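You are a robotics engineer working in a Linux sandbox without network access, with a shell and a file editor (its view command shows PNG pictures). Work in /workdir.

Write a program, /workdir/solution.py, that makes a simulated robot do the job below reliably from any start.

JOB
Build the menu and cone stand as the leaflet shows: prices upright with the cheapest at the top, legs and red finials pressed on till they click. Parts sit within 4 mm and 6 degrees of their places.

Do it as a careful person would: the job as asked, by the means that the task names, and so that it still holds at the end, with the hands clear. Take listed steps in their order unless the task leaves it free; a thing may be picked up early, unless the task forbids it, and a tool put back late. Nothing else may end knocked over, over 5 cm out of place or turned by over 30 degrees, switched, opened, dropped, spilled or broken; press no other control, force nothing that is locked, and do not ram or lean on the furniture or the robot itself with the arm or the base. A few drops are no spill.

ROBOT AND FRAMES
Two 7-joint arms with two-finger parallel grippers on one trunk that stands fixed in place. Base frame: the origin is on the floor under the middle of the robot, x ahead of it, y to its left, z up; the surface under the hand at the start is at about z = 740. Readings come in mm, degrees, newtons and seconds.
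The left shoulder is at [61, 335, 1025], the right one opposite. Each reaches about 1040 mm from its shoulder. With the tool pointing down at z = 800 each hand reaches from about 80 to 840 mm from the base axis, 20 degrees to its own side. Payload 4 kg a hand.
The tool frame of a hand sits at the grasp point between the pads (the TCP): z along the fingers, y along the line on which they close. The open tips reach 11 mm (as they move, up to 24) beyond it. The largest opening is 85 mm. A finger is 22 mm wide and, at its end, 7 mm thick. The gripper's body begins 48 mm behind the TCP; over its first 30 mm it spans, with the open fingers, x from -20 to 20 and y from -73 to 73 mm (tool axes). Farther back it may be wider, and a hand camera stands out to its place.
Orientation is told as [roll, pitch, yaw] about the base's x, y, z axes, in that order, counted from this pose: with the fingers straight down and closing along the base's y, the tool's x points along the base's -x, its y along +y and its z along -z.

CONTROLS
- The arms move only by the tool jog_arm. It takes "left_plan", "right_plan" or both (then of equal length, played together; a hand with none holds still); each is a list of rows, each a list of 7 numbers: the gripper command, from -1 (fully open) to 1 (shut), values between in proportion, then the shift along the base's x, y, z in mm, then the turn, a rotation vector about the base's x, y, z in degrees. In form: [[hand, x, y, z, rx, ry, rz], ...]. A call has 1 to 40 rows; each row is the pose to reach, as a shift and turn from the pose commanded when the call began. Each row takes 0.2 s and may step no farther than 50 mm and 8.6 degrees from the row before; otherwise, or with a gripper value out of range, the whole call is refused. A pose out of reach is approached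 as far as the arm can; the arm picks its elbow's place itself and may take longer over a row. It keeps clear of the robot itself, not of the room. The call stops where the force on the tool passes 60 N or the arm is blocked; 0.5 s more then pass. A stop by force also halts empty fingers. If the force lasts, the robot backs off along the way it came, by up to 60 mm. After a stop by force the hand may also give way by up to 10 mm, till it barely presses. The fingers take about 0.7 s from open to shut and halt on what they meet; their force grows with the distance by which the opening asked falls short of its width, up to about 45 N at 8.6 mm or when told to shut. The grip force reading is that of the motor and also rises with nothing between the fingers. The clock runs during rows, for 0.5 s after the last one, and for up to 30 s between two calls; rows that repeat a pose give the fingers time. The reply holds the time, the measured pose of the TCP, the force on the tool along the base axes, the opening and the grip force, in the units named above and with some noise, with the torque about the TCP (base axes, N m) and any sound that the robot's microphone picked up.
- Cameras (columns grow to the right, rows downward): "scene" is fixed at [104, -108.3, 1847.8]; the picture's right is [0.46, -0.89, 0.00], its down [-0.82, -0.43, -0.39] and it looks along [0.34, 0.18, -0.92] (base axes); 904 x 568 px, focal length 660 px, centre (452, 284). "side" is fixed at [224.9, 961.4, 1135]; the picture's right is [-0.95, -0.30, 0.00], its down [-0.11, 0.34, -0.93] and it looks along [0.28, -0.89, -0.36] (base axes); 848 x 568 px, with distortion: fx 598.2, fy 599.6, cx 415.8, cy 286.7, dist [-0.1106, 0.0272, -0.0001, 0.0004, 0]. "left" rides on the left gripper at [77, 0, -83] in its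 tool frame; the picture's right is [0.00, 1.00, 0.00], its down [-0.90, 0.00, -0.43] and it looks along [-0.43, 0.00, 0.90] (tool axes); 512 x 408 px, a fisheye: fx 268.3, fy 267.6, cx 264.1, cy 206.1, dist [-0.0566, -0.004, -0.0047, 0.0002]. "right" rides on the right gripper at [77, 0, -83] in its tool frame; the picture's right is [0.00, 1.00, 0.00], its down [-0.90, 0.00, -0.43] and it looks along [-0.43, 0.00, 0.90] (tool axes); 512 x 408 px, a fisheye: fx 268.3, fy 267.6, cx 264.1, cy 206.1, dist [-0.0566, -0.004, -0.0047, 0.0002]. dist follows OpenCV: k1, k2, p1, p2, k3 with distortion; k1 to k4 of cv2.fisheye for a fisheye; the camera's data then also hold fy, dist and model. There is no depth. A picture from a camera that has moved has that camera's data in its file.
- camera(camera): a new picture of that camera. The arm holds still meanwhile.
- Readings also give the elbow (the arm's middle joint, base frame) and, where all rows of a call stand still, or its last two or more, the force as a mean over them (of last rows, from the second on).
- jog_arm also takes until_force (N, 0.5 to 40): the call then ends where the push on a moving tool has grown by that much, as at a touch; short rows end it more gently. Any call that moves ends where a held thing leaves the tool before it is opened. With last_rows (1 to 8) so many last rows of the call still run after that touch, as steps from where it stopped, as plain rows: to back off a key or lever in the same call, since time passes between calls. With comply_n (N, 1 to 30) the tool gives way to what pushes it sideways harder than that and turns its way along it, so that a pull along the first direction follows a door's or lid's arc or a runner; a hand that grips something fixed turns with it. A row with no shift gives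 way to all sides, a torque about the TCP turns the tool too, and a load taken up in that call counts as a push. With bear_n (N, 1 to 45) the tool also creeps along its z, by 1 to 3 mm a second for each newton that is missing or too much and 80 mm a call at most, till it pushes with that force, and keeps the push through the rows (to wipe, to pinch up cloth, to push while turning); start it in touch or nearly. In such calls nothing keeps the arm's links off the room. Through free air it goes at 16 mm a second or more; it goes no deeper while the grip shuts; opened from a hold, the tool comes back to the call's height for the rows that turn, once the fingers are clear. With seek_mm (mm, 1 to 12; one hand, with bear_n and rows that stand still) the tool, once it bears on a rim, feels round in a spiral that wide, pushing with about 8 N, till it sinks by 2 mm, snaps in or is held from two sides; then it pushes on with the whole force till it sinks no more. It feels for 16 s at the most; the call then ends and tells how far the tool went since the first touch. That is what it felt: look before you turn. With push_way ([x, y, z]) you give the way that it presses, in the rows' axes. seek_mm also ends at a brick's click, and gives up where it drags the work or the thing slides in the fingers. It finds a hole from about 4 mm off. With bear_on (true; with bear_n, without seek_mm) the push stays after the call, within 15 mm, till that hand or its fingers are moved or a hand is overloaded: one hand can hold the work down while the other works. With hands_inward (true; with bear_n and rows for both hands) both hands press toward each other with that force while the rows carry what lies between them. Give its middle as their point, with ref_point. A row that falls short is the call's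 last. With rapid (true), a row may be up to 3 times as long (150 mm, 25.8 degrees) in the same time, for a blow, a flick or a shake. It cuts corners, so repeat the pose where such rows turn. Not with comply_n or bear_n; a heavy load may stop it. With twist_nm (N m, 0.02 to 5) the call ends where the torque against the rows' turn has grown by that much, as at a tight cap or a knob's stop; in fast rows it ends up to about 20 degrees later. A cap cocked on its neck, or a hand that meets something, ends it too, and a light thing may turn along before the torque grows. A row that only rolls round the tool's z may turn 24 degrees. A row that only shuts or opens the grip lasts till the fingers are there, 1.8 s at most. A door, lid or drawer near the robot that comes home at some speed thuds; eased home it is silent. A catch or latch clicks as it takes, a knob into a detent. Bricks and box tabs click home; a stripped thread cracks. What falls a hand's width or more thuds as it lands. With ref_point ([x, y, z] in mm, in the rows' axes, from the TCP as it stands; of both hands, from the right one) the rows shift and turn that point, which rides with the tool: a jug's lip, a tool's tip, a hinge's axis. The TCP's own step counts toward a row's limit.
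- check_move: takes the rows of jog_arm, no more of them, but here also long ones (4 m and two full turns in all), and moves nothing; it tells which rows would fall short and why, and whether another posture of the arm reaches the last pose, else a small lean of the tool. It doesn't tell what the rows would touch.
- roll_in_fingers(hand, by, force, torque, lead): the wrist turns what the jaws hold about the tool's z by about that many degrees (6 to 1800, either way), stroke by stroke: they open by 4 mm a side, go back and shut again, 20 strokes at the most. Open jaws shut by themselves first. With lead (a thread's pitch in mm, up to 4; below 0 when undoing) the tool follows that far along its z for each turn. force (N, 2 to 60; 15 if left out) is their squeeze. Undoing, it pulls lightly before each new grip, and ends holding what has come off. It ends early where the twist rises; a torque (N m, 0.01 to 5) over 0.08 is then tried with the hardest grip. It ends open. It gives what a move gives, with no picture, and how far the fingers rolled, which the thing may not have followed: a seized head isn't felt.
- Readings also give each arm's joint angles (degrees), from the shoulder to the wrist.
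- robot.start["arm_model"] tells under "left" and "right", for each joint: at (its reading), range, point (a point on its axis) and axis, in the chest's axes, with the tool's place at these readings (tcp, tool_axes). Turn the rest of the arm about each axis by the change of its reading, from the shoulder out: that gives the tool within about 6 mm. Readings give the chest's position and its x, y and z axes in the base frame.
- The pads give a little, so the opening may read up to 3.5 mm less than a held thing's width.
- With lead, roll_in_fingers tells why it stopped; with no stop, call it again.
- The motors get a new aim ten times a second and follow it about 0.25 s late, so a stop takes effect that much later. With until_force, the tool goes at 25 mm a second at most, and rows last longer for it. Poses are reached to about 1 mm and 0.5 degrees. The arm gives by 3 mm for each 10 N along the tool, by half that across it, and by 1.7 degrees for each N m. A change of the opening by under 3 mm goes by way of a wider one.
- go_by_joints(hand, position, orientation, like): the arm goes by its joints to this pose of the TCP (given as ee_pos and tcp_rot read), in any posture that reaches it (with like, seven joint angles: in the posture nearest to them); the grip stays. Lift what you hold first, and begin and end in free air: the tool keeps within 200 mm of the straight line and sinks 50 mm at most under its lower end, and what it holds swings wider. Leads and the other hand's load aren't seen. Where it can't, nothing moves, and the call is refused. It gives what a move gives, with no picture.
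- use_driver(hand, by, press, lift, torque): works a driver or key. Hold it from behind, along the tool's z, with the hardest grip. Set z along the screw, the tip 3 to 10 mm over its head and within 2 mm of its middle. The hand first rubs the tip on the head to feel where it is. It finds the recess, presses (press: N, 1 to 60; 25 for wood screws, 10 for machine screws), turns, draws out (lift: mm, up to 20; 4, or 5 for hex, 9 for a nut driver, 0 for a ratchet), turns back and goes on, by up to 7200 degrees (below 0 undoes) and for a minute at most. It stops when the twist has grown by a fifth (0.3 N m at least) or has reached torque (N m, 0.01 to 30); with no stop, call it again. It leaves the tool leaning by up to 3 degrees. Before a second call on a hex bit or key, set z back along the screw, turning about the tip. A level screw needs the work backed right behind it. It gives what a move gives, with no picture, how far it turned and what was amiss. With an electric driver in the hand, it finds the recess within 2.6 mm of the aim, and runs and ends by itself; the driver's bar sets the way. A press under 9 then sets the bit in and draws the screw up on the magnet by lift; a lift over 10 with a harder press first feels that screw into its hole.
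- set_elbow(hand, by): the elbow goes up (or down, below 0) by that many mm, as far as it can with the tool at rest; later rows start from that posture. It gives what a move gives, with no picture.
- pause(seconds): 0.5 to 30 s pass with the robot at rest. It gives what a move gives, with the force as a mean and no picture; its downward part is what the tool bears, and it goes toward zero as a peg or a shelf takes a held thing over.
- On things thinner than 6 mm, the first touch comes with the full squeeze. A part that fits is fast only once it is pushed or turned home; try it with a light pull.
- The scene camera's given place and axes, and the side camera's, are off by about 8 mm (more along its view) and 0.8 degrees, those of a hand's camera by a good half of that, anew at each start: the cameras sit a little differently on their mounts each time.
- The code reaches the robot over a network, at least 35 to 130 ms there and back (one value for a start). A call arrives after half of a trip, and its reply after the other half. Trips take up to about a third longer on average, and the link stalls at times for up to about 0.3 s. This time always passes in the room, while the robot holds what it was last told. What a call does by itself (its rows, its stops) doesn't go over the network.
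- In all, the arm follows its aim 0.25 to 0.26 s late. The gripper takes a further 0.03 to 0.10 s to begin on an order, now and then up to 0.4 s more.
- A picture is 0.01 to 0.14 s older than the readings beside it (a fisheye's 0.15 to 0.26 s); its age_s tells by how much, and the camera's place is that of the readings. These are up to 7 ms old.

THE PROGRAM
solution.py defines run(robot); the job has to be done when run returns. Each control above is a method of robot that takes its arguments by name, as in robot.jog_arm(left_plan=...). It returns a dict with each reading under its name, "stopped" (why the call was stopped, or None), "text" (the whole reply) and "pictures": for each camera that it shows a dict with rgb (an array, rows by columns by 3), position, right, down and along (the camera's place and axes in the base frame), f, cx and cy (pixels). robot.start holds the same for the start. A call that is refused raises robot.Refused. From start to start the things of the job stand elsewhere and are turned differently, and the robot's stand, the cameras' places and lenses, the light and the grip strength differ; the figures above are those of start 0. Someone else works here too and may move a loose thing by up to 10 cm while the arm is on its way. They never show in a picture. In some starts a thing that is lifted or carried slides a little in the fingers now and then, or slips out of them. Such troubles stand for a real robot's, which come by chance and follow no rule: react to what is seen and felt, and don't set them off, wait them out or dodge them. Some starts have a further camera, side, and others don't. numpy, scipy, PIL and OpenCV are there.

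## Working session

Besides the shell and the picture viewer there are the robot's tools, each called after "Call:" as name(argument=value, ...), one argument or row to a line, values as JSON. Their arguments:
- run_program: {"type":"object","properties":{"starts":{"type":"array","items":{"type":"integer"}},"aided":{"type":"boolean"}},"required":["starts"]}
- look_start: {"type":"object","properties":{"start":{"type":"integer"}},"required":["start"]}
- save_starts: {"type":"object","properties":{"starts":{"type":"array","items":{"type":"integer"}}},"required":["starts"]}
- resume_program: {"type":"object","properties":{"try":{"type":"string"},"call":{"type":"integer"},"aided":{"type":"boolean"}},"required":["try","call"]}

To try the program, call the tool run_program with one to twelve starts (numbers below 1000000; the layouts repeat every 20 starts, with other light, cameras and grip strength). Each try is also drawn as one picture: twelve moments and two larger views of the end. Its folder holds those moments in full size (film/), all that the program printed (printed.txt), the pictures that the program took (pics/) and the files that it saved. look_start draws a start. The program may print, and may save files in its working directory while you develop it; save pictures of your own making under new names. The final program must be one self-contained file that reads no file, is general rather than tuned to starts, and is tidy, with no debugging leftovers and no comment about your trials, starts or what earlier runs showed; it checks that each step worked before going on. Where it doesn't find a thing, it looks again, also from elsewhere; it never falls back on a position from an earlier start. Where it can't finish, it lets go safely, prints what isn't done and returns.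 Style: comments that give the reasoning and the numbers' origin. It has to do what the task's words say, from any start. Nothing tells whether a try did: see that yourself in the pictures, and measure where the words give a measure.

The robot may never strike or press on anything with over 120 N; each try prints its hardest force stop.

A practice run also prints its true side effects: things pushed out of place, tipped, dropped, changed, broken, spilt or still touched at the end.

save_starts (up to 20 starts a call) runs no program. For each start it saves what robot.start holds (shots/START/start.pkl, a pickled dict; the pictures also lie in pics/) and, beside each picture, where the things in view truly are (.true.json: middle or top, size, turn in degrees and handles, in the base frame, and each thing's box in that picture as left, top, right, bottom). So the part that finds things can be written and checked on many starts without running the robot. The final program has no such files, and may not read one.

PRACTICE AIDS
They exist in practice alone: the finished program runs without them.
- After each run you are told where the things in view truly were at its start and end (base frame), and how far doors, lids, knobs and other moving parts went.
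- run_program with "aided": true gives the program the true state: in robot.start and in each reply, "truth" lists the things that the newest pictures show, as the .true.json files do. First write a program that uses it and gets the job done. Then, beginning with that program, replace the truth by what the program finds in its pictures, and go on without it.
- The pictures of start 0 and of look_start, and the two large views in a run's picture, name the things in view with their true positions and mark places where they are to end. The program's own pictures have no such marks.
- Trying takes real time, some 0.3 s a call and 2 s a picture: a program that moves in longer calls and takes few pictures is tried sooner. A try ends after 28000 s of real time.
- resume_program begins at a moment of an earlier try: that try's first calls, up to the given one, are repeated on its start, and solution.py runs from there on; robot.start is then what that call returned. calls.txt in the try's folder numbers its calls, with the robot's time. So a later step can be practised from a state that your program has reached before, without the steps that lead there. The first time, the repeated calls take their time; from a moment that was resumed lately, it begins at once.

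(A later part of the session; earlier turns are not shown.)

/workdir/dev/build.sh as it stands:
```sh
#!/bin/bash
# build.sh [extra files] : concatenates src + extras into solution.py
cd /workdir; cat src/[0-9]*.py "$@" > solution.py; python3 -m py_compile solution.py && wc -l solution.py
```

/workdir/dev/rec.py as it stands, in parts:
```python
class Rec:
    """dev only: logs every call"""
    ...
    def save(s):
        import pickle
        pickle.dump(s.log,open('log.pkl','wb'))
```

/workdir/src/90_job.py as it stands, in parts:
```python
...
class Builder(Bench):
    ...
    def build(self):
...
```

```bash
cd /workdir && cat src/60_arm.py src/70_grasps.py
```

```text
# ======================================================================
# Moving an arm
# ======================================================================

class Setback(Exception):
    """Something did not work as planned; the caller looks again and tries anew."""


# What is always there: the table, level with the robot's plate, and on that its mast and shoulders.
FIXTURES = Boxes.spanning((-100, 1500, -1500, 1500, 600, TABLE_Z), (-40, 30, -35, 35, TABLE_Z, 1900),
                          (10, 110, 280, 390, TABLE_Z, 1070), (10, 110, -390, -280, TABLE_Z, 1070))

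CAMERA = pose((77, 0, -82.5), turn([0, -25.5, 0]))    # on the tool, with z along its view


def paced(way, step_mm, step_deg, ease=0.4):
    """Poses along a way's straight pieces, at most a step apart, gathering and losing speed by `ease` a row."""
    ends = np.cumsum([0] + [max(d / step_mm, a / step_deg, 1e-6) for d, a in map(gap, way, way[1:])])
    speeds = np.zeros(0)
    while speeds.sum() < ends[-1]:
        rising = np.arange(1, len(speeds) + 2)
        speeds = np.minimum(1, ease * np.minimum(rising, rising[::-1]))
    marks = np.interp(np.cumsum(speeds) / speeds.sum() * ends[-1], ends, np.arange(len(way)))
    pieces = np.minimum(marks.astype(int), len(way) - 2)
    return [between(way[i], way[i + 1], mark - i) for i, mark in zip(pieces, marks)]


class Arm:
    def __init__(self, robot, side):
        start = robot.start
        self.robot, self.side = robot, side
        self.chain = Chain(start["arm_model"][side], pose(start["chest position"], np.array(start["chest axes"]).T))
        self.mount = Mount(6, 0.6)
        self.asked = 85.0       # the opening last asked for
        self.load = None        # the part in the fingers
        self.hold = None        # its pose in the tool frame
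        self.read(start)

    def read(self, reply):
        side = self.side
        self.T = pose(reply[f"{side}_ee_pos"],
                      Rotation.from_euler("xyz", reply[f"{side}_tcp_rot"], degrees=True).as_matrix() @ TOOL_DOWN)
        self.q = np.array(reply[f"{side}_joint angles"], float)
        self.opening = float(reply[f"{side}_opening"])
        self.force = np.array(reply.get(f"{side}_mean force", reply[f"{side}_contact_force"]), float)
        self.torque = np.array(reply[f"{side}_torque"], float)
        if self.load:
            self.load.T = self.T @ self.hold
        return reply

    @property
    def boxes(self):
        """The arm and its hand, as something the other arm has to keep clear of."""
        joints = self.chain.forward(self.q[None])[1][0]
        links = [Boxes.union([finger_boxes(self.opening), Boxes.spanning(
            (-52, 48, -48, 48, -360, -88), (40, 108, -25, 25, -122, -72), (20, 78, -58, 58, -198, -138))]).at(self.T)]
        for a, b in ((joints[1], joints[3]), (joints[3], joints[5])):
            along = unit(b - a)
            across = unit(np.cross(along, joints[5] - joints[1]))
            links.append(Boxes([(a + b) / 2], [np.c_[along, across, np.cross(along, across)]],
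                               [np.linalg.norm(b - a) / 2 + 50, 60, 50]))
        return Boxes.union(links)

    # -- single calls ---------------------------------------------------

    def plan(self, poses):
        """Rows are counted from the measured pose, so the arm's small errors never add up."""
        grip = float(np.clip(1 - self.asked / 42.5, -1, 1))
        rows, spin = [], np.zeros(3)
        for T in poses:
            short = turn_of(T[:3, :3] @ self.T[:3, :3].T)
            # Past half a turn the rotation vector has to go on growing, not flip over.
            spin = min((short, short - 360 * unit(short)), key=lambda v: np.linalg.norm(v - spin))
            rows.append([grip, *(T[:3, 3] - self.T[:3, 3]).tolist(), *spin.tolist()])
        return {f"{self.side}_plan": rows}

    def jog(self, poses, **options):
        reply = self.read(self.robot.jog_arm(**self.plan(poses), **options))
        if self.load and self.opening < self.load.gripped - 5:
            raise Setback(f"the {self.load.name} has slipped out of the fingers")
        return reply

    def reaches(self, way):
        """Whether the arm's own controller can follow this way from here."""
        try:
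            reply = self.robot.check_move(**self.plan(paced([self.T, *way], 110, 22, ease=1)))
        except self.robot.Refused:      # too long to be checked in one go
            return True
        return f"{self.side} hand would fall short" not in reply

    def set_fingers(self, opening):
        self.asked = opening
        self.jog([self.T] * 3)

    def picture(self):
        """The pause outlasts the picture's age, so that it belongs to the pose that is read."""
        self.read(self.robot.pause(seconds=0.5))
        picture = self.robot.camera(camera=self.side)["pictures"][self.side]
        # The camera is placed by the tool's reading, which the moves go by as well.
        picture = {**picture, "position": (self.T @ CAMERA)[:3, 3]}
        return View(picture, self.mount, finger_boxes(self.opening).grown(1).at(self.T))

    # -- moves ----------------------------------------------------------

    def follow(self, rows):
        for first in range(0, len(rows), 40):
            chunk = rows[first:first + 40]
            if first:       # the arm is never quite where the last call aimed
                chunk[:1] = paced([self.T, chunk[0]], 45, 8, ease=1)
            reply = self.jog(chunk[:40])
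            distance, angle = gap(self.T, chunk[:40][-1])
            if reply["stopped"] or distance > 10 or angle > 5:
                raise Setback(f"the {self.side} arm was held up: {reply['stopped']}")

    def glide(self, T, step_mm=30):
        """Straight to T through free air."""
        self.follow(paced([self.T, T], step_mm, 6))

    def rise(self, by, step_mm=30):
        self.glide(shifted(self.T, by * UP), step_mm)

    def align(self, T, points, tolerance):
        """Bring the tool to T so that these points of its frame err by little, seen from above.

        The joints stick, so a small move comes out up to 1 mm wrong; repeating it adds up the aim.
        """
        for _ in range(6):
            self.jog(paced([self.T, T], 20, 4) + [T])
            error = np.linalg.norm((carry(self.T, points) - carry(T, points))[:, :2], axis=1).max()
            if error < tolerance:
                break
            tolerance *= 1.15
        return error

    def lower(self, by, force):
        """Straight down until the push grows by that force; returns whether it did."""
        reply = self.jog(paced([self.T, shifted(self.T, -by * UP)], 5 if by > 40 else 2.5, 4), until_force=force)
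        return bool(reply["stopped"])

    def clearance(self, q, room, within):
        """For postures (n, 7): the least room left by the arm, the hand and what it holds."""
        T, joints, _ = self.chain.forward(q)
        balls = hand_balls(round(max(self.opening, self.asked)))
        if self.load:
            skin = carry(self.hold, self.load.shape.skin)
            balls = np.r_[balls, np.c_[skin, np.zeros(len(skin))]]
        balls = np.concatenate([balls_at(T, balls), link_balls(joints)], 1)
        return room.clearance(balls.reshape(-1, 4), within).reshape(len(q), -1).min(1)

    def ways(self, T, room):
        """Ways to T, as lists of legs, that keep 30 mm from the room except near their ends.

        Turning the joints evenly never passes a joint's end, so it picks the right way
        round for the wrist. Where that is blocked, the way leads over raised postures.
        """
        postures, strain = (a[0] for a in self.chain.postures(T[None]))
        order = np.argsort(strain + abs(postures - self.q).sum(1) / 400)[:3]
        order = order[np.isfinite(strain[order])]
        goals, errors = self.chain.polish(postures[order], np.tile(T, (len(order), 1, 1))) if len(order) else ([], [])

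        def raised(q, tool, by):
            inward = unit((self.chain.shoulder - tool[:3, 3]) * [1, 1, 0])
            return [self.chain.polish(q[None], shifted(tool, by * (UP + lean * inward))[None])[0][0]
                    for lean in (0, 0.6)] if by else [q]

        for up, down in ((0, 0), (70, 70), (160, 0), (0, 160), (160, 160), (270, 100), (100, 270), (300, 300)):
            for goal, error in zip(goals, errors):
                if error > 2:
                    continue
                stops = [self.q] + [min(raised(q, tool, by), key=self.chain.strain)
                                    for q, tool, by in ((self.q, self.T, up), (goal, T, down)) if by] + [goal]
                legs = [np.linspace(a, b, int(abs(b - a).max() / 4) + 5) for a, b in zip(stops, stops[1:])]
                q = np.concatenate(legs)
                if not np.isfinite(self.chain.strain(np.array(stops[1:-1]).reshape(-1, 7))).all():
                    continue
                tools = self.chain.forward(q)[0]
                gone = np.cumsum(np.r_[0, np.linalg.norm(np.diff(tools[:, :3, 3], axis=0), axis=1)])
                left = self.clearance(q, room, 32)
                if (left > np.minimum(np.minimum(left[0] + 0.1 * gone, left[-1] + 0.1 * gone[-1] - 0.1 * gone), 32) - 2).all():
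                    ends = np.cumsum([len(leg) for leg in legs])
                    tools[0], tools[-1] = self.T, T
                    yield [list(leg) for leg in np.split(tools, ends[:-1])]
                    break

    def travel(self, T, room, then=()):
        """To T by a free way, if from there the arm can also reach the poses of `then`."""
        for legs in itertools.islice(self.ways(T, room), 3):
            if self.reaches([tool for leg in legs for tool in leg] + list(then)):
                self.follow([row for leg in legs for row in paced(leg, 44, 7.6)])
                return self.mind_elbow()
        raise Setback(f"the {self.side} arm finds no way")

    def easiest(self, T):
        postures, strain = self.chain.postures(T[None])
        return postures[0, strain.argmin()]

    def mind_elbow(self):
        """Long turns of the wrist swing the elbow out, and left there it winds the shoulder up."""
        elbows = self.chain.forward(np.array([self.q, self.easiest(self.T)]))[1][:, 3]
        if np.linalg.norm(elbows[1] - elbows[0]) > 90 and elbows[1, 2] > elbows[0, 2] + 5:
            try:
                self.read(self.robot.set_elbow(hand=self.side, by=float(elbows[1, 2] - elbows[0, 2])))
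            except self.robot.Refused:
                pass

    def vantages(self, place, distance, room, yaws, slants):
        """Tool poses from which the camera looks at a place, and what each costs to take up."""
        looks = np.array([turn([0, 0, yaw]) @ turn([0, slant, 0]) @ TOOL_DOWN for yaw in yaws for slant in slants])
        tools = np.array([pose(place - distance * R[:, 2], R) @ inverse(CAMERA) for R in looks])
        postures, strain = self.chain.postures(tools)
        q = postures[np.arange(len(tools)), strain.argmin(1)]
        cost = strain.min(1) + abs(q - self.q).max(1) / 150
        cost[self.clearance(q, room, 32) < 25] = np.inf
        return tools, cost


# ======================================================================
# Choosing an arm and a grasp
# ======================================================================

Grasp = collections.namedtuple("Grasp", "tool width cost")      # tool: its pose in the part's frame
Move = collections.namedtuple("Move", "cost arm grasp start end")

X, Y, Z = np.eye(3)
HOVER = 90.0        # height over a grasp from which the camera looks before the fingers come near


def straddle(contact, face, closing, width, depth, lean, cost=0.0):
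    """The pads on `contact`, come in over `face`, their lowest corner `depth` beyond the contact.

    The hand leans about the closing line; a positive lean brings its camera over the fingers.
    """
    along = -turn(lean * closing) @ face
    axes = np.c_[np.cross(closing, along), closing, along]
    cos, sin = math.cos(math.radians(lean)), abs(math.sin(math.radians(lean)))
    # A leaning pad (22 mm wide) takes the part nearer to its lower side.
    aside = 4 * min(1, abs(lean) / 45)
    from_tip = min(18, (depth - (11 - aside) * sin) / cos)
    on_pad = np.array([-aside * np.sign(lean), 0, tip_reach(width) - from_tip])
    return Grasp(pose(np.array(contact, float) - axes @ on_pad, axes), width, cost)


@functools.lru_cache(None)
def grasps_of(kind):
    """Grasps up to the part's symmetry. Fingertips stay 2.5 mm or more above what the part stands on."""
    leans = range(-40, 56, 8)

    def long_part(height, width, depth, places, end):
        # With these faces and closing lines the camera is on the part's -x side. From about
        # 12 degrees of lean it sees the end there, if that is no more than 85 mm from the pads.
        return [straddle((x, 0, height), Z, Y, width, depth, lean,
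                         (x / 60) ** 2 + ((lean - 20) / 45) ** 2 + max(0, end + x - 80 - lean) / 12)
                for x in places for lean in leans]

    if kind == "slat":
        found = long_part(13, 12, 10, range(-54, 37, 9), 96)
    elif kind == "top rail":
        found = long_part(44, 10.4, 16, range(-50, 21, 10), 112)
    elif kind == "cone rail":
        found = long_part(9, 56, 6.5, (-45, -34, -23, 0), 120)
    elif kind == "trough":
        found = long_part(13, 48, 3, (-30, -15, 0), 90)
    elif kind == "post":
        found = []
        for face in (X, Y, -X, -Y):
            closing = np.cross(face, Z)
            found += [straddle((0, 0, z), face, closing, 30, 12.5, lean, ((lean - 45) / 25) ** 2 + (z - 135) / 40)
                      for z in (135, 150, 163) for lean in range(25, 71, 5)]
            found += [straddle((0, 0, 162), Z, closing, 30, 10, lean, 0.3 + ((lean - 20) / 30) ** 2)
                      for lean in (-20, -10, 0, 10, 20)]
    elif kind == "leg":
        found = [straddle((0, 0, 36), Z, Y, 24, 12, lean, ((lean - 5) / 30) ** 2) for lean in leans]
    elif kind == "finial":
        found = [straddle((0, 0, 12.5), Z, Y, 25.6, 10, lean, ((lean - 5) / 30) ** 2) for lean in leans]
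    else:
        found = [straddle((0, 0, 96), -X, Y, 54, 10, lean, ((lean - 50) / 30) ** 2) for lean in range(15, 76, 6)]
    body = hand_balls(85)
    body = body[body[:, 3] > 10]
    return [g for g in found if SHAPES[kind].solid.clearance(balls_at(g.tool[None], body)[0], 9).min() > 4]


def likenesses(kind, T):
    """The poses that cannot be told from T."""
    count = {"post": 1, "leg": 24, "finial": 24, "cone": 24}.get(kind, 2)
    return np.array([T @ yawed((0, 0, 0), yaw) for yaw in np.arange(count) * 360 / count])


def spread_for(width):
    """The opening for coming down over a part: 7 mm to spare a side."""
    return round(min(85, width + 14))


def efforts(arm, poses, grasps, rise, room, keep=None):
    """What it costs that arm to come straight down, from `rise` above, to each grasp of each pose.

    Returns an array (poses, grasps); infinite where the joints or the room forbid it.
    """
    tools = (poses[:, None] @ np.array([g.tool for g in grasps])[None]).reshape(-1, 4, 4)
    cost = np.full(len(tools), np.inf)
    open_ones = np.flatnonzero((tools[:, 2, 2] < -0.17) & np.tile(True if keep is None else keep, (
        len(tools) if keep is None else len(poses))))
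    if len(open_ones):
        raised = tools[open_ones] + pose(rise * UP) - np.eye(4)
        (low, low_strain), (high, high_strain) = arm.chain.postures(tools[open_ones]), arm.chain.postures(raised)
        strain = np.where(abs(high - low)[..., 4:].max(2) < 70, (low_strain + high_strain) / 2, np.inf)
        cost[open_ones] = strain.min(1)
        q = low[np.arange(len(low)), strain.argmin(1)][np.isfinite(cost[open_ones])]
        open_ones = np.flatnonzero(np.isfinite(cost))
    if len(open_ones):
        hand = hand_balls(spread_for(grasps[0].width)).copy()
        hand[hand[:, 3] > 10, 3] += 3       # the body's shape is less well known than the fingers'
        balls = np.concatenate([balls_at(tools[open_ones], hand), link_balls(arm.chain.forward(q)[1])], 1)
        # The fingertips are meant to come close to what lies below, so the room at the sides
        # is judged a little higher up.
        below, beside = (room.clearance((balls + [0, 0, up, 0]).reshape(-1, 4), 10).reshape(len(q), -1).min(1)
                         for up in (0, 8))
        cost[open_ones] += np.where((below > 0.8) & (beside > 2.5), (np.clip(9 - beside, 0, None) / 4) ** 2, np.inf)
    return cost.reshape(len(poses), len(grasps))


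def best_move(arms, kind, start, end, rise, start_room, end_room):
    """The easiest way to carry a part from one pose to another in one grasp, or None."""
    grasps = grasps_of(kind)
    starts, ends = likenesses(kind, start), likenesses(kind, end)
    moves = []
    for arm in arms:
        taking = efforts(arm, starts, grasps, HOVER, start_room)
        setting = efforts(arm, ends, grasps, rise, end_room, np.isfinite(taking.min(0)))
        total = taking.min(0) + setting.min(0) + [g.cost for g in grasps]
        i = total.argmin()
        if np.isfinite(total[i]):
            moves.append(Move(total[i], arm, grasps[i], starts[taking[:, i].argmin()], ends[setting[:, i].argmin()]))
    return min(moves, key=lambda move: move.cost, default=None)
```

```bash
cd /workdir && cat src/80_bench.py src/90_job.py; cat dev/common.py dev/rec.py dev/calls.py dev/x_survey.py dev/t_stock.py dev/t_plan.py dev/mont.py
```

```text
# ======================================================================
# Keeping track of what lies where
# ======================================================================

SLAT_SHADES = ("pink", "brown", "purple", "orange", "yellow", "white")     # dearest first


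class Bench:
    def __init__(self, robot):
        self.robot = robot
        self.arms = [Arm(robot, side) for side in ("left", "right")]
        # Big and telling things come first, as what is found is ruled out for the rest.
        self.parts = [Part(kind) for kind in ("foot", "leaflet", "top rail", "cone rail", "post", "post", "trough",
                                              "cone", "cone", "cone")]
        self.parts += [Part("slat", shade) for shade in SLAT_SHADES]
        self.parts += [Part(kind) for kind in ("leg", "leg", "finial", "finial")]
        self.foot = self.parts[0]
        self.table = None       # the cloth's outline

    def things(self, *without):
        return Boxes.union(part.boxes for part in self.parts if part not in without)

    def room(self, arm, *without):
        """All that the arm and its load have to keep clear of."""
        unknown = [] if self.parts[1].T is not None else [Boxes.spanning((250, 1300, -900, 900, 700, 1010))]
        return Boxes.union([FIXTURES, self.things(arm.load, *without), *unknown]
                           + [other.boxes for other in self.arms if other is not arm])

    def park(self, arm):
        """High up and out to its own side, where the other arm never needs to go."""
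        outward = 1 if arm.side == "left" else -1
        T = pose((330, 520 * outward, 1080), turn([0, 0, 180 + 35 * outward]) @ TOOL_DOWN)
        if gap(arm.T, T)[0] > 20:
            arm.travel(T, self.room(arm))

    def clear_for(self, arm):
        for other in self.arms:
            if other is not arm:
                self.park(other)

    def survey(self):
        """Six pictures a hand from 440 mm, at wrist turns far enough apart to calibrate its camera."""
        for arm in self.arms:
            arm.rise(max(0, 1075 - arm.T[2, 3]))
            arm.mind_elbow()
        views = []
        for arm, outward in zip(self.arms[::-1], (-1, 1)):
            self.clear_for(arm)
            for x, y, yaw, slant in ((500, 330, -70, -10), (380, 330, -110, 0), (660, 380, 180, 0),
                                     (680, 100, 180, 10), (380, 80, 120, 0), (560, 40, 80, -10)):
                tools, _ = arm.vantages(np.array([x, y * outward, TABLE_Z]), 440, self.room(arm),
                                        [yaw * outward], [slant])
                try:
                    arm.travel(tools[0], self.room(arm))
                except Setback:
                    continue
                views.append(arm.picture())
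        self.take_stock(views)

    def take_stock(self, views):
        top = TopView(views)
        mounts = [arm.mount for arm in self.arms]
        for part in self.parts:
            self.find(part, top, RESTS[part.kind][:1])
            if part is self.foot and part.T is not None:    # a first calibration helps with the rest
                self.refit([part], views, 5, mounts)
        self.refit([part for part in self.parts if part.T is not None and part.kind != "leaflet"], views, 2.5, mounts)
        cloth = cv2.morphologyEx(np.uint8(top.plane(0)[0][..., 0] > 128), cv2.MORPH_OPEN, np.ones((5, 5), np.uint8))
        self.table = cv2.convexHull(np.float32(top.grid[cloth > 0]))

    def find(self, part, top, rests):
        T, mark = search(part, top, self.things(part), rests)
        part.T = T if mark > 0.1 else None

    def refit(self, parts, views, blur, mounts=()):
        guesses = [on_table(part, part.T, self.things(part)) for part in parts]
        fit(guesses, views, blur, mounts)
        for part, guess in zip(parts, guesses):
            part.T = guess.T
        return guesses

    def measure_hold(self, arm, view):
        """Flat pads centre and square a part; along them it can slide, and it can swing about them."""
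        part = arm.load
        pads = arm.T @ pose((0, 0, tip_reach(arm.opening) - 8))
        guess = Guess(part.shape, part.T, pads, [1.5, 0.5, 1.5, 0.4, 1.0, 0.4])
        fit([guess], [view], 4)
        arm.hold = inverse(arm.T) @ guess.T
        part.T = guess.T
        view.hand = Boxes.union([view.hand, part.boxes.grown(0.5)])
        return guess

    def measure_stand(self, arm, views, parts):
        """Find the foot anew, and on it these parts, which have a little play in their seats."""
        foot = on_table(self.foot, self.foot.T, self.things(self.foot, arm.load), 1.5, 0.5)
        fit([foot], views, 3)
        self.foot.T = foot.T
        for part in self.parts:
            if part.seat is not None:
                part.T = foot.T @ part.seat
        guesses = [Guess(part.shape, part.T, part.T, [0.7, 0.7, 0.4, 0.4, 0.4, 1.5], self.things(part, arm.load))
                   for part in parts]
        if guesses:
            fit(guesses, views, 3)
        for part, guess in zip(parts, guesses):
            part.T = guess.T
        return [foot] + guesses


# ======================================================================
# The job
# ======================================================================

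# seat: the part's pose in the foot's frame. entry: how far above it the part first meets a rim.
Step = collections.namedtuple("Step", "name seat entry")


def leaflet_steps():
    """The leaflet's panels 2 to 10, each as the steps that it leaves in free order."""
    shoulder = FOOT_TOP + POST_TOP
    rail = FOOT_TOP + LEG_TOP
    panels = [[Step("post", yawed((s * SOCKET_X, SOCKET_Y, FOOT_TOP), 90 + 90 * s), TENON) for s in (-1, 1)]]
    for i, shade in enumerate(SLAT_SHADES):
        height = FOOT_TOP + GROOVE_END + i * SLAT_HEIGHT
        panels.append([Step(f"{shade} slat", pose((0, SOCKET_Y, height)), shoulder - height)])
    return panels + [
        [Step("top rail", pose((0, SOCKET_Y, shoulder)), PIN)],
        [Step("finial", pose((s * SOCKET_X, SOCKET_Y, shoulder + RAIL_HEIGHT)), PIN - RAIL_HEIGHT) for s in (-1, 1)],
        [Step("leg", pose((s * PEG_X, PEG_Y, FOOT_TOP)), PEG) for s in (-1, 1)],
        [Step("trough", pose((0, PEG_Y, FOOT_TOP - RECESS_DEPTH)), RECESS_DEPTH)],
        [Step("cone rail", pose((0, PEG_Y, rail)), LEG_PIN)],
        # The middle cone goes first, as the fingers would not fit between the outer two.
        [Step("cone", pose((0, PEG_Y, CONE_TIP)), rail + 15 - CONE_TIP)],
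        [Step("cone", pose((s * CONE_HOLE_X, PEG_Y, CONE_TIP)), rail + 15 - CONE_TIP) for s in (-1, 1)]]


CONE_TIP = 28.0

# The parts that a kind is put onto, where that is not the foot.
SUPPORTS = {"slat": "post", "top rail": "post", "finial": "post", "cone rail": "leg"}

# The points of a part that have to find their way in.
TIPS = {"post": [(0, 0, -TENON)], "slat": [(-96, 0, 0), (96, 0, 0)], "top rail": [(-105, 0, 0), (105, 0, 0)],
        "cone rail": [(-116, 0, 0), (116, 0, 0)], "trough": [(-90, 0, 0), (90, 0, 0)]}

LOOK_OVER = 55.0        # height over the entry from which the stand is looked at first


class Builder(Bench):
    def choose(self, steps):
        """The easiest of these steps, with the part and the move for it."""
        choices = []
        for step in steps:
            for part in self.parts:
                if part.name == step.name and part.seat is None and part.T is not None:
                    room = Boxes.union([FIXTURES, self.things(part)])
                    move = best_move(self.arms, part.kind, part.T, self.foot.T @ step.seat,
                                     step.entry + LOOK_OVER, room, room)
                    if move:
                        choices.append((step, part, move))
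        return min(choices, key=lambda choice: choice[2].cost, default=None)

    def take(self, part, move):
        arm, grasp = move.arm, move.grasp
        self.clear_for(arm)
        part.T = move.start
        arm.asked = spread_for(grasp.width)
        arm.travel(shifted(part.T @ grasp.tool, HOVER * UP), self.room(arm), [part.T @ grasp.tool])
        views = [arm.picture()]
        self.refit([part], views, 4)
        arm.glide(shifted(part.T @ grasp.tool, 35 * UP))
        views.append(arm.picture())
        self.refit([part], views, 2)
        T = part.T @ grasp.tool
        arm.align(shifted(T, 30 * UP), [(0, 0, 20)], 0.8)
        if arm.lower(arm.T[2, 3] - T[2, 3], 6):
            arm.rise(50)
            raise Setback(f"the fingers met something over the {part.name}")
        arm.set_fingers(grasp.width - 7 if part.kind == "cone" else 0)
        if abs(arm.opening - grasp.width) > 6:
            arm.set_fingers(spread_for(grasp.width))
            arm.rise(HOVER)
            raise Setback(f"the fingers missed the {part.name}")
        # The pads have centred and squared the part; along them it lies where it was seen.
        seen, meant = inverse(arm.T) @ part.T, inverse(grasp.tool)
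        swing = turn_of(seen[:3, :3] @ meant[:3, :3].T)[1]
        contact = carry(grasp.tool, (0, 0, 14))
        arm.hold = turned(meant, swing * Y, np.array([0, 0, 14.0]))
        arm.hold = shifted(arm.hold, (carry(seen, contact) - carry(arm.hold, contact)) * [1, 0, 1])
        arm.load, part.gripped = part, arm.opening
        arm.rise(HOVER)
        self.measure_hold(arm, arm.picture())

    def supports(self, part, step):
        found = [other for other in self.parts if other.kind == SUPPORTS.get(part.kind) and other.seat is not None]
        if part.kind == "finial":
            return sorted(found, key=lambda post: abs(post.seat[0, 3] - step.seat[0, 3]))[:1]
        return found

    def goal(self, seat, entry, supports):
        """The seat, moved as far as the supports stand off their own at the height of the entry."""
        T = self.foot.T @ seat
        if supports:
            tops = [(0, 0, seat[2, 3] + entry - part.seat[2, 3]) for part in supports]
            meant = np.array([carry(self.foot.T @ part.seat, top) for part, top in zip(supports, tops)])
            found = np.array([carry(part.T, top) for part, top in zip(supports, tops)])
            if len(supports) == 2:
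                T = turned(T, (heading(found[1] - found[0]) - heading(meant[1] - meant[0])) * UP, T[:3, 3])
            T = shifted(T, (found - meant).mean(0) * [1, 1, 0])
        return T

    def fit_in(self, arm, step, end):
        part = arm.load
        seat = inverse(self.foot.T) @ end
        supports = self.supports(part, step)

        def tool_at(height):
            return shifted(self.goal(seat, step.entry, supports), height * UP) @ inverse(arm.hold)

        def height():
            return carry(part.T, TIPS.get(part.kind, [(0, 0, 0)]))[:, 2].mean() - carry(self.foot.T @ seat, TIPS.get(part.kind, [(0, 0, 0)]))[:, 2].mean()

        arm.travel(tool_at(step.entry + LOOK_OVER), self.room(arm), [tool_at(0)])
        views = []
        for over in (10, 3):
            views.append(arm.picture())
            self.measure_hold(arm, views[-1])
            self.measure_stand(arm, views, supports)
            if over == 10:
                arm.glide(tool_at(step.entry + over), 15)
        error = arm.align(tool_at(step.entry + 4), carry(arm.hold, TIPS.get(part.kind, [(0, 0, 0)])), 0.3)
        note("aligned", round(error, 2), "height", round(height(), 1), "entry", step.entry)
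        touched = arm.lower(height() + 6, 5)
        note("lowered", touched, round(height(), 1), arm.force)
        if height() > (4 if part.kind in ("leg", "finial") else 2):
            self.measure_hold(arm, arm.picture())
            reply = arm.jog([arm.T] * 3, bear_n=10, seek_mm=3, push_way=[0, 0, -1])
            note("seek", round(height(), 1), arm.force, reply["stopped"])
            if height() > 2:
                touched = arm.lower(height() + 6, 6)
                note("lowered", touched, round(height(), 1), arm.force)
        if part.kind in ("leg", "finial", "post"):
            for force in (10, 15, 15):
                touched = arm.lower(20, force)
                note("pressed", touched, round(height(), 1), arm.force)
            arm.jog([shifted(arm.T, UP * arm.force[2] * 0.3)] * 3)
        self.measure_hold(arm, arm.picture())
        note("final", round(height(), 1), arm.force)
        good = height() < 3
        arm.load = None
        arm.set_fingers(spread_for(part.gripped))
        part.seat = seat
        part.T = self.foot.T @ seat
        arm.rise(step.entry + LOOK_OVER)
        view = arm.picture()
        guess = Guess(part.shape, part.T, part.T, [2, 2, 2, 2, 2, 2], self.things(part))
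        fit([guess], [view], 4)
        note("check", good, guess.change, round(guess.support, 2), guess.count)

    def build(self):
        self.survey()
        for panel in leaflet_steps():
            while panel:
                choice = self.choose(panel)
                if not choice:
                    note("NO MOVE", panel[0].name)
                    break
                step, part, move = choice
                note("==", step.name, move.arm.side, round(move.cost, 1), inverse(move.grasp.tool)[:3, 3], round(angle_between(move.grasp.tool[:3, 2], -UP)))
                panel = [other for other in panel if other is not step]
                try:
                    self.take(part, move)
                    self.fit_in(move.arm, step, move.end)
                except Setback as trouble:
                    note("SETBACK", trouble)
                    move.arm.load = None
                    move.arm.set_fingers(spread_for(move.grasp.width))
                    move.arm.rise(100)
        for arm in self.arms:
            self.park(arm)


def run(robot):
    Builder(robot).build()
import glob,pickle,sys,os,json,time
for f in sorted(glob.glob('/workdir/src/[0-9]*.py')):
    exec(compile(open(f).read(),f,'exec'))
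np.set_printoptions(precision=2,suppress=True,linewidth=170)
def tool_of(r,side): return pose(r[side+'_ee_pos'],Rotation.from_euler('xyz',r[side+'_tcp_rot'],degrees=True).as_matrix()@TOOL_DOWN)
def load_views(run,mounts=None):
    log=pickle.load(open(f'/workdir/runs/{run}/log.pkl','rb'))
    mounts=mounts or {k:Mount(5,.6) if k in('left','right') else Mount(10,1) for k in('left','right','scene','side')}
    out=[];last=None
    for i,(n,k,r) in enumerate(log):
        if 'left_ee_pos' in r:last=r
        for cam,p in r['pictures'].items():
            if 'rgb' not in p and 'jpg' in p: p['rgb']=cv2.imdecode(p['jpg'],1)
            if cam in('left','right'):
                p={**p,'position':(tool_of(last,cam)@CAMERA)[:3,3]};v=View(p,mounts[cam],finger_boxes(last[cam+'_opening']).grown(1).at(tool_of(last,cam)));v.tool=tool_of(last,cam);v.opening=last[cam+'_opening']
            else: v=View(p,mounts[cam])
            v.cam=cam;v.call=i;out.append(v)
    return out,mounts
def draw(v,items,s=2,boxes=None):
    im=cv2.resize(v.rgb,None,fx=s,fy=s,interpolation=cv2.INTER_CUBIC)
    for it in items:
        sh,T,o=(it.shape,it.T,it.others) if isinstance(it,Guess) else it
        P,px,n,_,_=v.edge_samples(sh,T,o or Boxes())
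        if not len(P):continue
        off,st=v.edges_across(px,n,2);good=(st*(abs(off)<.9)).max(1)>.4
        for p,g in zip(px,good): cv2.circle(im,tuple(np.rint((p+.5)*s-.5).astype(int).tolist()),1 if s>2 else 0,(0,255,0) if g else (255,0,255),-1)
    if boxes is not None:
        for p in v.project(boxes.skin(3)): cv2.circle(im,tuple(np.rint((p+.5)*s-.5).astype(int).tolist()),0,(255,255,0),-1)
    return im[::-1,::-1].copy() if v.fisheye else im
def sheet(ims,c,out='/workdir/dev/t.png'):
    h=max(i.shape[0] for i in ims);w=max(i.shape[1] for i in ims)
    W=np.zeros((h*((len(ims)+c-1)//c),w*c,3),'u1')
    for k,i in enumerate(ims): W[k//c*h:k//c*h+i.shape[0],k%c*w:k%c*w+i.shape[1]]=i
    cv2.imwrite(out,W[...,::-1])
def truth(s):
    seen={}
    for f in sorted(glob.glob(f'/workdir/shots/{s}/pics/*.true.json')):
        for t in json.load(open(f))['things']: seen[(t['name'],tuple(t['centre']))]=t
    return list(seen.values())
def start_views(s):
    d=pickle.load(open(f'/workdir/shots/{s}/start.pkl','rb'));out={}
    for cam,p in d['pictures'].items():
        out[cam]=View(p,Mount(5,.6),finger_boxes(85).grown(2).at(tool_of(d,cam)) if cam in('left','right') else None)
    return out,d
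COLS=np.array([(0,60,0),(255,255,255),(255,255,0),(255,128,0),(128,0,255),(110,60,20),(255,150,200),(0,0,255),(220,180,120),(255,0,0)])
def shade_im(S): return (S@COLS/255).clip(0,255).astype('u1')

class Fake:
    def __init__(s,st): s.start=st
def stock(run,cache=True):
    f=f'/workdir/dev/cache_{run}.pkl'
    log=pickle.load(open(f'/workdir/runs/{run}/log.pkl','rb'))
    b=Bench(Fake(log[0][2]))
    if cache and os.path.exists(f):
        Ts,ms,b.table=pickle.load(open(f,'rb'))
        for p,T in zip(b.parts,Ts):p.T=T
        for a,m in zip(b.arms,ms):a.mount.move(m)
        return b
    views,_=load_views(run,{**{a.side:a.mount for a in b.arms},'scene':Mount(10,1),'side':Mount(10,1)})
    b.take_stock([v for v in views if v.fisheye and v.call>0][:12])
    pickle.dump(([p.T for p in b.parts],[a.mount.change for a in b.arms],b.table),open(f,'wb'))
    return b
class Rec:
    """dev only: logs every call"""
    def __init__(s,robot):
        s._r=robot;s.log=[('start',{},robot.start)];s.start=robot.start;s.Refused=robot.Refused;s.n=0
    def __getattr__(s,n):
        f=getattr(s._r,n)
        def g(**kw):
            r=f(**kw);s.n+=1
            c=dict(r);c['pictures']={k:{**{a:b for a,b in p.items() if a!='rgb'},'jpg':cv2.imencode('.png',np.ascontiguousarray(p['rgb']))[1]} for k,p in r['pictures'].items()}
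            s.log.append((n,kw,c));return r
        return g
    def save(s):
        import pickle
        pickle.dump(s.log,open('log.pkl','wb'))
import pickle,sys,numpy as np
log=pickle.load(open(f'/workdir/runs/{sys.argv[1]}/log.pkl','rb'))
a=int(sys.argv[2]) if len(sys.argv)>2 else 0;b=int(sys.argv[3]) if len(sys.argv)>3 else len(log)
for i,(n,k,r) in list(enumerate(log))[a:b]:
    side='left' if 'left_plan' in k or k.get('hand')=='left' else 'right' if 'right_plan' in k or k.get('hand')=='right' else None
    o={x:y for x,y in k.items() if 'plan' not in x}
    pl=k.get(f'{side}_plan')
    s=f"{i} {n} {side or ''} {o or ''} "+(f"{len(pl)}r {np.round(pl[-1],1).tolist()} " if pl else '')
    if n=='check_move': s+=r['text'][:250]
    elif side: s+=f"t={r['t']} p={r[side+'_ee_pos']} r={r[side+'_tcp_rot']} F={r.get(side+'_mean force',r[side+'_contact_force'])} M={r[side+'_torque']} o={r[side+'_opening']} g={r[side+'_grasp_force']}"+(f" q={np.round(r[side+'_joint angles']).tolist()}" if len(sys.argv)>4 else '')
    known=('left_','right_','chest','t','pictures')
    if n!='check_move': s+=' '+str({x:y for x,y in r.items() if y and not(x.startswith(known[:3]) or x in('t','text','pictures','arm_model'))} or '')
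    print(s)
def run(robot):
    robot=Rec(robot)
    try:
        Bench.take_stock=lambda s,v:print(len(v))
        Bench(robot).survey()
    finally:
        robot.save()
exec(open('/workdir/dev/common.py').read())
marks={}
_s=search
def search(part,*a):
    T,m=_s(part,*a);marks[part.name]=min(m,marks.get(part.name,9));return T,m
for run in sys.argv[1:]:
    marks.clear();t0=time.time();b=stock(run,False);tr=truth(int(run.split('start')[1])%20);bad=[]
    for p in b.parts:
        if p.T is None: bad.append(p.name+' none');continue
        c=middle_of(p.shape,p.T);x=min(tr,key=lambda x:np.linalg.norm(c-x['centre']))
        ok=np.linalg.norm(c-x['centre'])<4 and all(w in x['name'] for w in p.name.split())
        if p.kind=='foot':ok=ok and abs((heading(p.T[:3,0])-x['yaw']+180)%360-180)<2
        if p.kind=='post':ok=ok and p.T[1,2]>0
        if not ok and p.kind not in('leg','finial','leaflet'):bad.append((p.name,c.round()))
    L=b.parts[1].T
    print(run,bad,{k:round(m,2) for k,m in marks.items() if m<.25},'leaf',L[:2,3].round(),round(heading(L[:3,0])),b.table.reshape(-1,2).min(0),b.table.reshape(-1,2).max(0),round(time.time()-t0),flush=True)
exec(open('/workdir/dev/common.py').read())
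for k in SHAPES:
    if k not in('leaflet','foot'):print(k,len(grasps_of(k)),end='; ')
print()
for run in sys.argv[1:]:
    b=stock(run,'-n' not in sys.argv);b.__class__=Builder;out=[];t0=time.time()
    for panel in leaflet_steps():
        while panel:
            c=b.choose(panel)
            if c: step,part,m=c;out.append(f"{step.name[:4]}:{m.arm.side[0]}{m.cost:.1f}")
            else: step=panel[0];part=[p for p in b.parts if p.name==step.name and p.seat is None][0];out.append(step.name[:4]+':XXX')
            panel=[o for o in panel if o is not step];part.seat=step.seat;part.T=b.foot.T@step.seat
    print(run[4:],' '.join(out),round(time.time()-t0),flush=True)
import sys,glob
from PIL import Image
# mont.py out cols scale files...
out=sys.argv[1];c=int(sys.argv[2]);sc=float(sys.argv[3]);fs=sys.argv[4:]
ims=[Image.open(f).convert('RGB') for f in fs]
ims=[i.rotate(180) if i.size==(512,408) else i for i in ims]
w=int(max(i.width for i in ims)*sc);h=int(max(i.height for i in ims)*sc)
W=Image.new('RGB',(w*c,h*((len(ims)+c-1)//c)))
from PIL import ImageDraw
for k,i in enumerate(ims):
    i=i.resize((int(i.width*sc),int(i.height*sc)),Image.LANCZOS)
    ImageDraw.Draw(i).text((3,3),fs[k].split('/')[-1],fill=(255,255,0))
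    W.paste(i,((k%c)*w,(k//c)*h))
W.save(out)
```

View /workdir/start0/pics/000_scene.png

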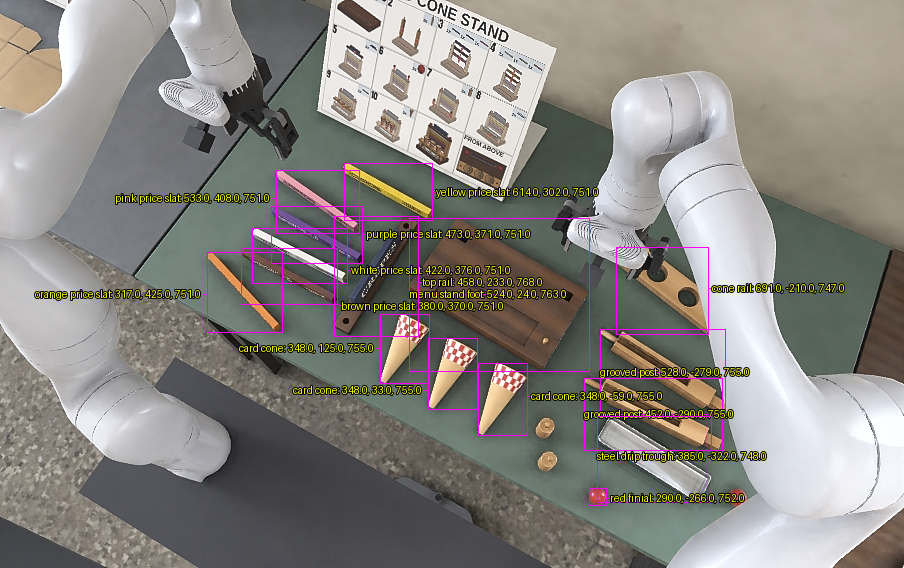

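```bash
cd /workdir && cat > dev/x_job.py <<'EOF'


_REC = None


def note(*a):
    np.set_printoptions(precision=1, suppress=True, linewidth=170)
    print(f"[{_REC.n}]", *a)


def run(robot):
    global _REC
    _REC = robot = Rec(robot)
    try:
        Builder(robot).build()
    finally:
        robot.save()
EOF
dev/build.sh dev/rec.py dev/x_job.py
```

```text
1590 solution.py
```

Call:
run_program(
  starts=[0,3],
)

```text
start 0: the program ran to its end; ended at 980 s after 647 calls; force stops 0; side effects: none; picture: runs/008_start0/film.png
truly, at the start (base frame, mm): menu stand foot middle [524.0, 24.0, 763.0], turned -95.0 degrees; grooved post middle [528.0, -279.0, 755.0], turned 82.0 degrees; grooved post middle [452.0, -290.0, 755.0], turned 90.0 degrees; white price slat middle [422.0, 376.0, 751.0], turned -90.0 degrees; yellow price slat middle [614.0, 302.0, 751.0], turned -94.0 degrees; orange price slat middle [317.0, 425.0, 751.0], turned -108.0 degrees; purple price slat middle [473.0, 371.0, 751.0], turned -93.0 degrees; brown price slat middle [380.0, 370.0, 751.0], turned -90.0 degrees; pink price slat middle [533.0, 408.0, 751.0], turned -99.0 degrees; top rail middle [458.0, 233.0, 768.0], turned 0.0 degrees; steel drip trough middle [385.0, -322.0, 748.0], turned 85.0 degrees; cone rail middle [691.0, -210.0, 747.0], turned -105.0 degrees; card cone middle [348.0, 125.0, 755.0], turned -90.0 degrees; card cone middle [348.0, 33.0, 755.0], turned -90.0 degrees; card cone middle [348.0, -59.0, 755.0], turned -90.0 degrees; red finial middle [290.0, -266.0, 752.0], turned -137.0 degrees
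truly, at the end (base frame, mm): menu stand foot middle [524.0, 24.0, 763.0], turned -94.0 degrees; grooved post middle [584.0, 125.0, 864.0], turned -93.0 degrees; grooved post middle [568.0, -84.0, 864.0], turned 84.0 degrees; white price slat middle [577.0, 20.0, 937.0], turned 86.0 degrees; yellow price slat middle [577.0, 19.0, 915.0], turned -94.0 degrees; orange price slat middle [577.0, 21.0, 893.0], turned -94.0 degrees; purple price slat middle [576.0, 19.0, 871.0], turned 86.0 degrees; brown price slat middle [576.0, 20.0, 849.0], turned -94.0 degrees; pink price slat middle [577.0, 19.0, 827.0], turned 85.0 degrees; top rail middle [576.0, 21.0, 978.0], turned 86.0 degrees; steel drip trough middle [481.0, 26.0, 778.0], turned -94.0 degrees; cone rail middle [691.0, -210.0, 747.0], turned -105.0 degrees; card cone middle [348.0, 125.0, 755.0], turned -90.0 degrees; card cone middle [487.0, 105.0, 831.0], turned -23.0 degrees; card cone middle [349.0, -104.0, 755.0], turned 55.0 degrees; red finial middle [584.0, 125.0, 979.0], turned -71.0 degrees
 True 3.2 [ 1.1 -0.2  0.7]
[403] pressed True 2.2 [ 0.2 -0.1 -1.6]
[404] pressed True 1.9 [-0.3  0.5 -0.5]
[407] final 2.9 [ 0.2  0.1 -0.5]
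[411] check True [ 0.4  0.3  0.2 -0.1  0.1 -0. ] 0.82 37
[411] == finial left 0.1 [-2.5  0.  27.6] 8
[434] aligned 0.27 height 19.5 entry 14.899999999999999
[435] lowered True 3.2 [-0.1  0.3  1.4]
[436] pressed True 3.3 [1.1 0.6 0.4]
[437] pressed True 3.0 [-0.7 -0.1  1.2]
[438] pressed True 2.2 [-0.2  0.2  0.3]
[441] final 3.2 [ 0.5  0.4 -2.8]
[445] check False [-0.5  1.2  3.  -0.3 -0.1  0. ] 0.82 40
[445] == leg right 0.0 [-5.7  0.  49. ] 8
[469] aligned 0.21 height 18.0 entry 14.0
[470] lowered True 12.0 [ 0.5  0.  -0.2]
[473] seek 1.5 [-1.3 -1.1  5. ] stopped in row 3 (right hand): it sank and bears again, or is held from two sides; the commanded pose is now the measured one
[474] pressed True 1.5 [ 0.5 -0.1  0.5]
[475] pressed True 1.5 [0.1 0.4 1.6]
[476] pressed True 1.4 [-0.3  0.6  0. ]
[479] final 1.5 [-1.1  2.4  0.2]
[483] check True [-0.1  0.2  1.3 -0.   0.   0. ] 0.74 88
[483] == leg left 0.1 [-5.7  0.  49. ] 8
[508] aligned 0.28 height 17.8 entry 14.0
[509] lowered True 12.4 [-0.6 -1.1 -0.9]
[512] seek 1.9 [-1.3  0.2  4. ] stopped in row 3 (left hand): it sank and bears again, or is held from two sides; the commanded pose is now the measured one
[513] pressed True 2.0 [ 0.  -0.6 -0.1]
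[514] pressed True 1.9 [-0.5  0.2  0.8]
[515] pressed True 1.9 [ 0.  -0.1  1. ]
[518] final 1.9 [ 1.1 -2.1 -0.3]
[522] check True [-0.5 -0.4  1.6 -0.1 -0.1 -0. ] 0.72 90
[522] == trough right 0.0 [-7.4  0.  33.7] 24
[552] aligned 0.22 height 11.8 entry 8.0
[553] lowered True 4.4 [-0.9 -0.5  0.8]
[556] seek 2.1 [-3.   0.1  6.8] None
[557] lowered True 2.1 [ 1.9 -0.8 -0.2]
[559] final 4.3 [ 2.8  1.1 -0.9]
[563] check False [-0.7 -1.  -1.2 -0.3  0.2  0.2] 0.92 115
[563] == cone rail right 0.2 [-26.8   0.   15.3] 24
[563] SETBACK the right arm finds no way
[565] == cone right 0.2 [71.1  0.  73.7] 51
[592] aligned 0.21 height 72.6 entry 69.0
[593] lowered True 6.1 [-1.6 -0.8 -0.7]
[596] SETBACK the cone has slipped out of the fingers
[598] == cone left 0.0 [56.4  0.  87.4] 39
[623] aligned 0.34 height 73.9 entry 69.0
[624] lowered False -5.9 [0.  0.1 0. ]
[626] final -5.5 [-0.1 -0.1 -0.4]
[630] check True [-9.1 -1.5  5.1 -0.5  0.6  0. ] 0.77 114
[630] == cone right 0.3 [77.6  0.  65.6] 57
[643] SETBACK the right arm was held up: stopped in row 5 (right hand): the held thing left the tool; the commanded pose is now the measured one

start 3: the program ran to its end; ended at 1093 s after 696 calls; force stops 0; side effects: none; picture: runs/008_start3/film.png
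truly, at the start (base frame, mm): menu stand foot middle [513.0, -9.0, 763.0], turned -93.0 degrees; grooved post middle [579.0, -370.0, 755.0], turned 108.0 degrees; grooved post middle [469.0, -301.0, 755.0], turned 102.0 degrees; white price slat middle [439.0, 362.0, 751.0], turned -83.0 degrees; yellow price slat middle [601.0, 314.0, 751.0], turned -91.0 degrees; orange price slat middle [297.0, 405.0, 751.0], turned 88.0 degrees; purple price slat middle [491.0, 313.0, 751.0], turned 90.0 degrees; brown price slat middle [336.0, 325.0, 751.0], turned -89.0 degrees; pink price slat middle [559.0, 346.0, 751.0], turned -90.0 degrees; top rail middle [468.0, 168.0, 768.0], turned -2.0 degrees; steel drip trough middle [380.0, -338.0, 748.0], turned -96.0 degrees; cone rail middle [759.0, -177.0, 747.0], turned -95.0 degrees; card cone middle [348.0, 75.0, 755.0], turned -90.0 degrees; card cone middle [348.0, -17.0, 755.0], turned -90.0 degrees; card cone middle [348.0, -109.0, 755.0], turned -90.0 degrees; red finial middle [288.0, -340.0, 752.0], turned -64.0 degrees
truly, at the end (base frame, mm): menu stand foot middle [513.0, -9.0, 763.0], turned -92.0 degrees; grooved post middle [569.0, 94.0, 864.0], turned -93.0 degrees; grooved post middle [560.0, -116.0, 864.0], turned 87.0 degrees; white price slat middle [565.0, -12.0, 937.0], turned 88.0 degrees; yellow price slat middle [565.0, -12.0, 915.0], turned -92.0 degrees; orange price slat middle [565.0, -12.0, 893.0], turned 88.0 degrees; purple price slat middle [565.0, -12.0, 871.0], turned 88.0 degrees; brown price slat middle [565.0, -11.0, 849.0], turned -92.0 degrees; pink price slat middle [565.0, -10.0, 827.0], turned 88.0 degrees; top rail middle [470.0, 168.0, 768.0], turned -3.0 degrees; steel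 drip trough middle [473.0, -7.0, 778.0], turned 87.0 degrees; cone rail middle [471.0, -7.0, 832.0], turned -92.0 degrees; card cone middle [468.0, -75.0, 832.0], turned -79.0 degrees; card cone middle [475.0, 60.0, 831.0], turned -63.0 degrees; card cone middle [348.0, -109.0, 755.0], turned -90.0 degrees; red finial middle [569.0, 94.0, 979.0], turned -61.0 degrees
= finial left 0.2 [-4.9  0.  28.3] 16
[442] aligned 0.39 height 19.0 entry 14.899999999999999
[443] lowered True 2.1 [-0.8  0.8 -0.6]
[444] pressed True 1.9 [ 0.5 -0.5  0.3]
[445] pressed True 0.0 [ 0.7  0.8 -2.2]
[446] pressed True -0.7 [ 1.4  0.7 -1.1]
[449] final 0.8 [ 0.5  0.1 -0.3]
[453] check True [ 1.3  0.2  0.8 -0.   0.3 -0. ] 0.75 37
[453] == leg right 0.0 [-5.7  0.  49. ] 8
[477] aligned 0.17 height 17.1 entry 14.0
[478] lowered True 8.6 [-0.5  0.1 -0.4]
[481] seek -2.0 [-0.6 -2.1  4. ] stopped in row 3 (right hand): it sank and bears again, or is held from two sides; the commanded pose is now the measured one
[482] pressed True -2.1 [ 0.4 -0.6  0.5]
[483] pressed True -2.1 [ 0.5 -1.1  1. ]
[484] pressed True -2.1 [-1.1 -0.5  0.9]
[487] final -2.0 [-0.1 -0.1  0.3]
[491] check True [-1.1 -0.1 -1.4 -0.   3.4 -0. ] 0.77 72
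[491] == leg left 0.1 [-5.7  0.  49. ] 8
[514] aligned 0.16 height 18.0 entry 14.0
[515] lowered True -0.5 [0.4 1.  0.9]
[516] pressed True -0.5 [-0.1  0.9 -0.2]
[517] pressed True -0.5 [-1.   1.6  1.2]
[518] pressed True -0.5 [ 0.1  0.5 -0.1]
[521] final -0.9 [1.3 2.3 0.3]
[525] check True [-0.7 -0.2  2.4 -0.1 -0.1 -0. ] 0.78 88
[525] == trough right 0.0 [-7.4  0.  33.7] 24
[555] aligned 0.72 height 12.0 entry 8.0
[556] lowered True 4.8 [0.1 0.3 0.3]
[559] seek 3.4 [-0.8 -0.4  7. ] None
[560] lowered True 3.2 [ 0.1  0.8 -0.1]
[562] final 4.4 [-2.8  1.3  0.3]
[566] check False [ 0.   2.1  4.2 -0.8  0.1 -0.1] 0.95 123
[566] == cone rail right 0.8 [-9.3  0.  24.2] 40
[592] aligned 0.63 height 17.1 entry 12.5
[593] lowered True 14.3 [ 0.1 -1.1 -0.3]
[596] seek 2.4 [-0.3 -1.   5.5] stopped in row 3 (right hand): it sank and bears again, or is held from two sides; the commanded pose is now the measured one
[597] lowered True 2.4 [-0.3 -0.7 -0.4]
[599] final 2.5 [-0.4 -0.3 -0.2]
[603] check True [ 1.1 -0.4  1.7  0.5  0.1  0. ] 0.9 289
[603] == cone right 0.7 [83.1  0.  56.7] 63
[624] aligned 0.19 height 73.3 entry 69.0
[625] lowered True 6.1 [ 0.2 -0.2  0.4]
[628] SETBACK the cone has slipped out of the fingers
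[630] == cone right 0.0 [56.4  0.  87.4] 39
[653] aligned 0.25 height 72.9 entry 69.0
[654] lowered True -5.7 [ 0.2  0.  -0.2]
[656] final -9.7 [0.2 0.  0.1]
[660] check True [ 2.9 -0.3  5.7  0.5 -4.7  0. ] 0.78 82
[660] == cone right 1.0 [87.8  0.  47.2] 69
[687] aligned 0.5 height 72.8 entry 69.0
[688] lowered True -2.6 [-0.7  0.1 -1.2]
[690] final -1.3 [ 0.   0.2 -0.1]
[694] check True [ 0.4 -4.6 -2.2 -0.4 -0.8 -0. ] 0.42 103
```

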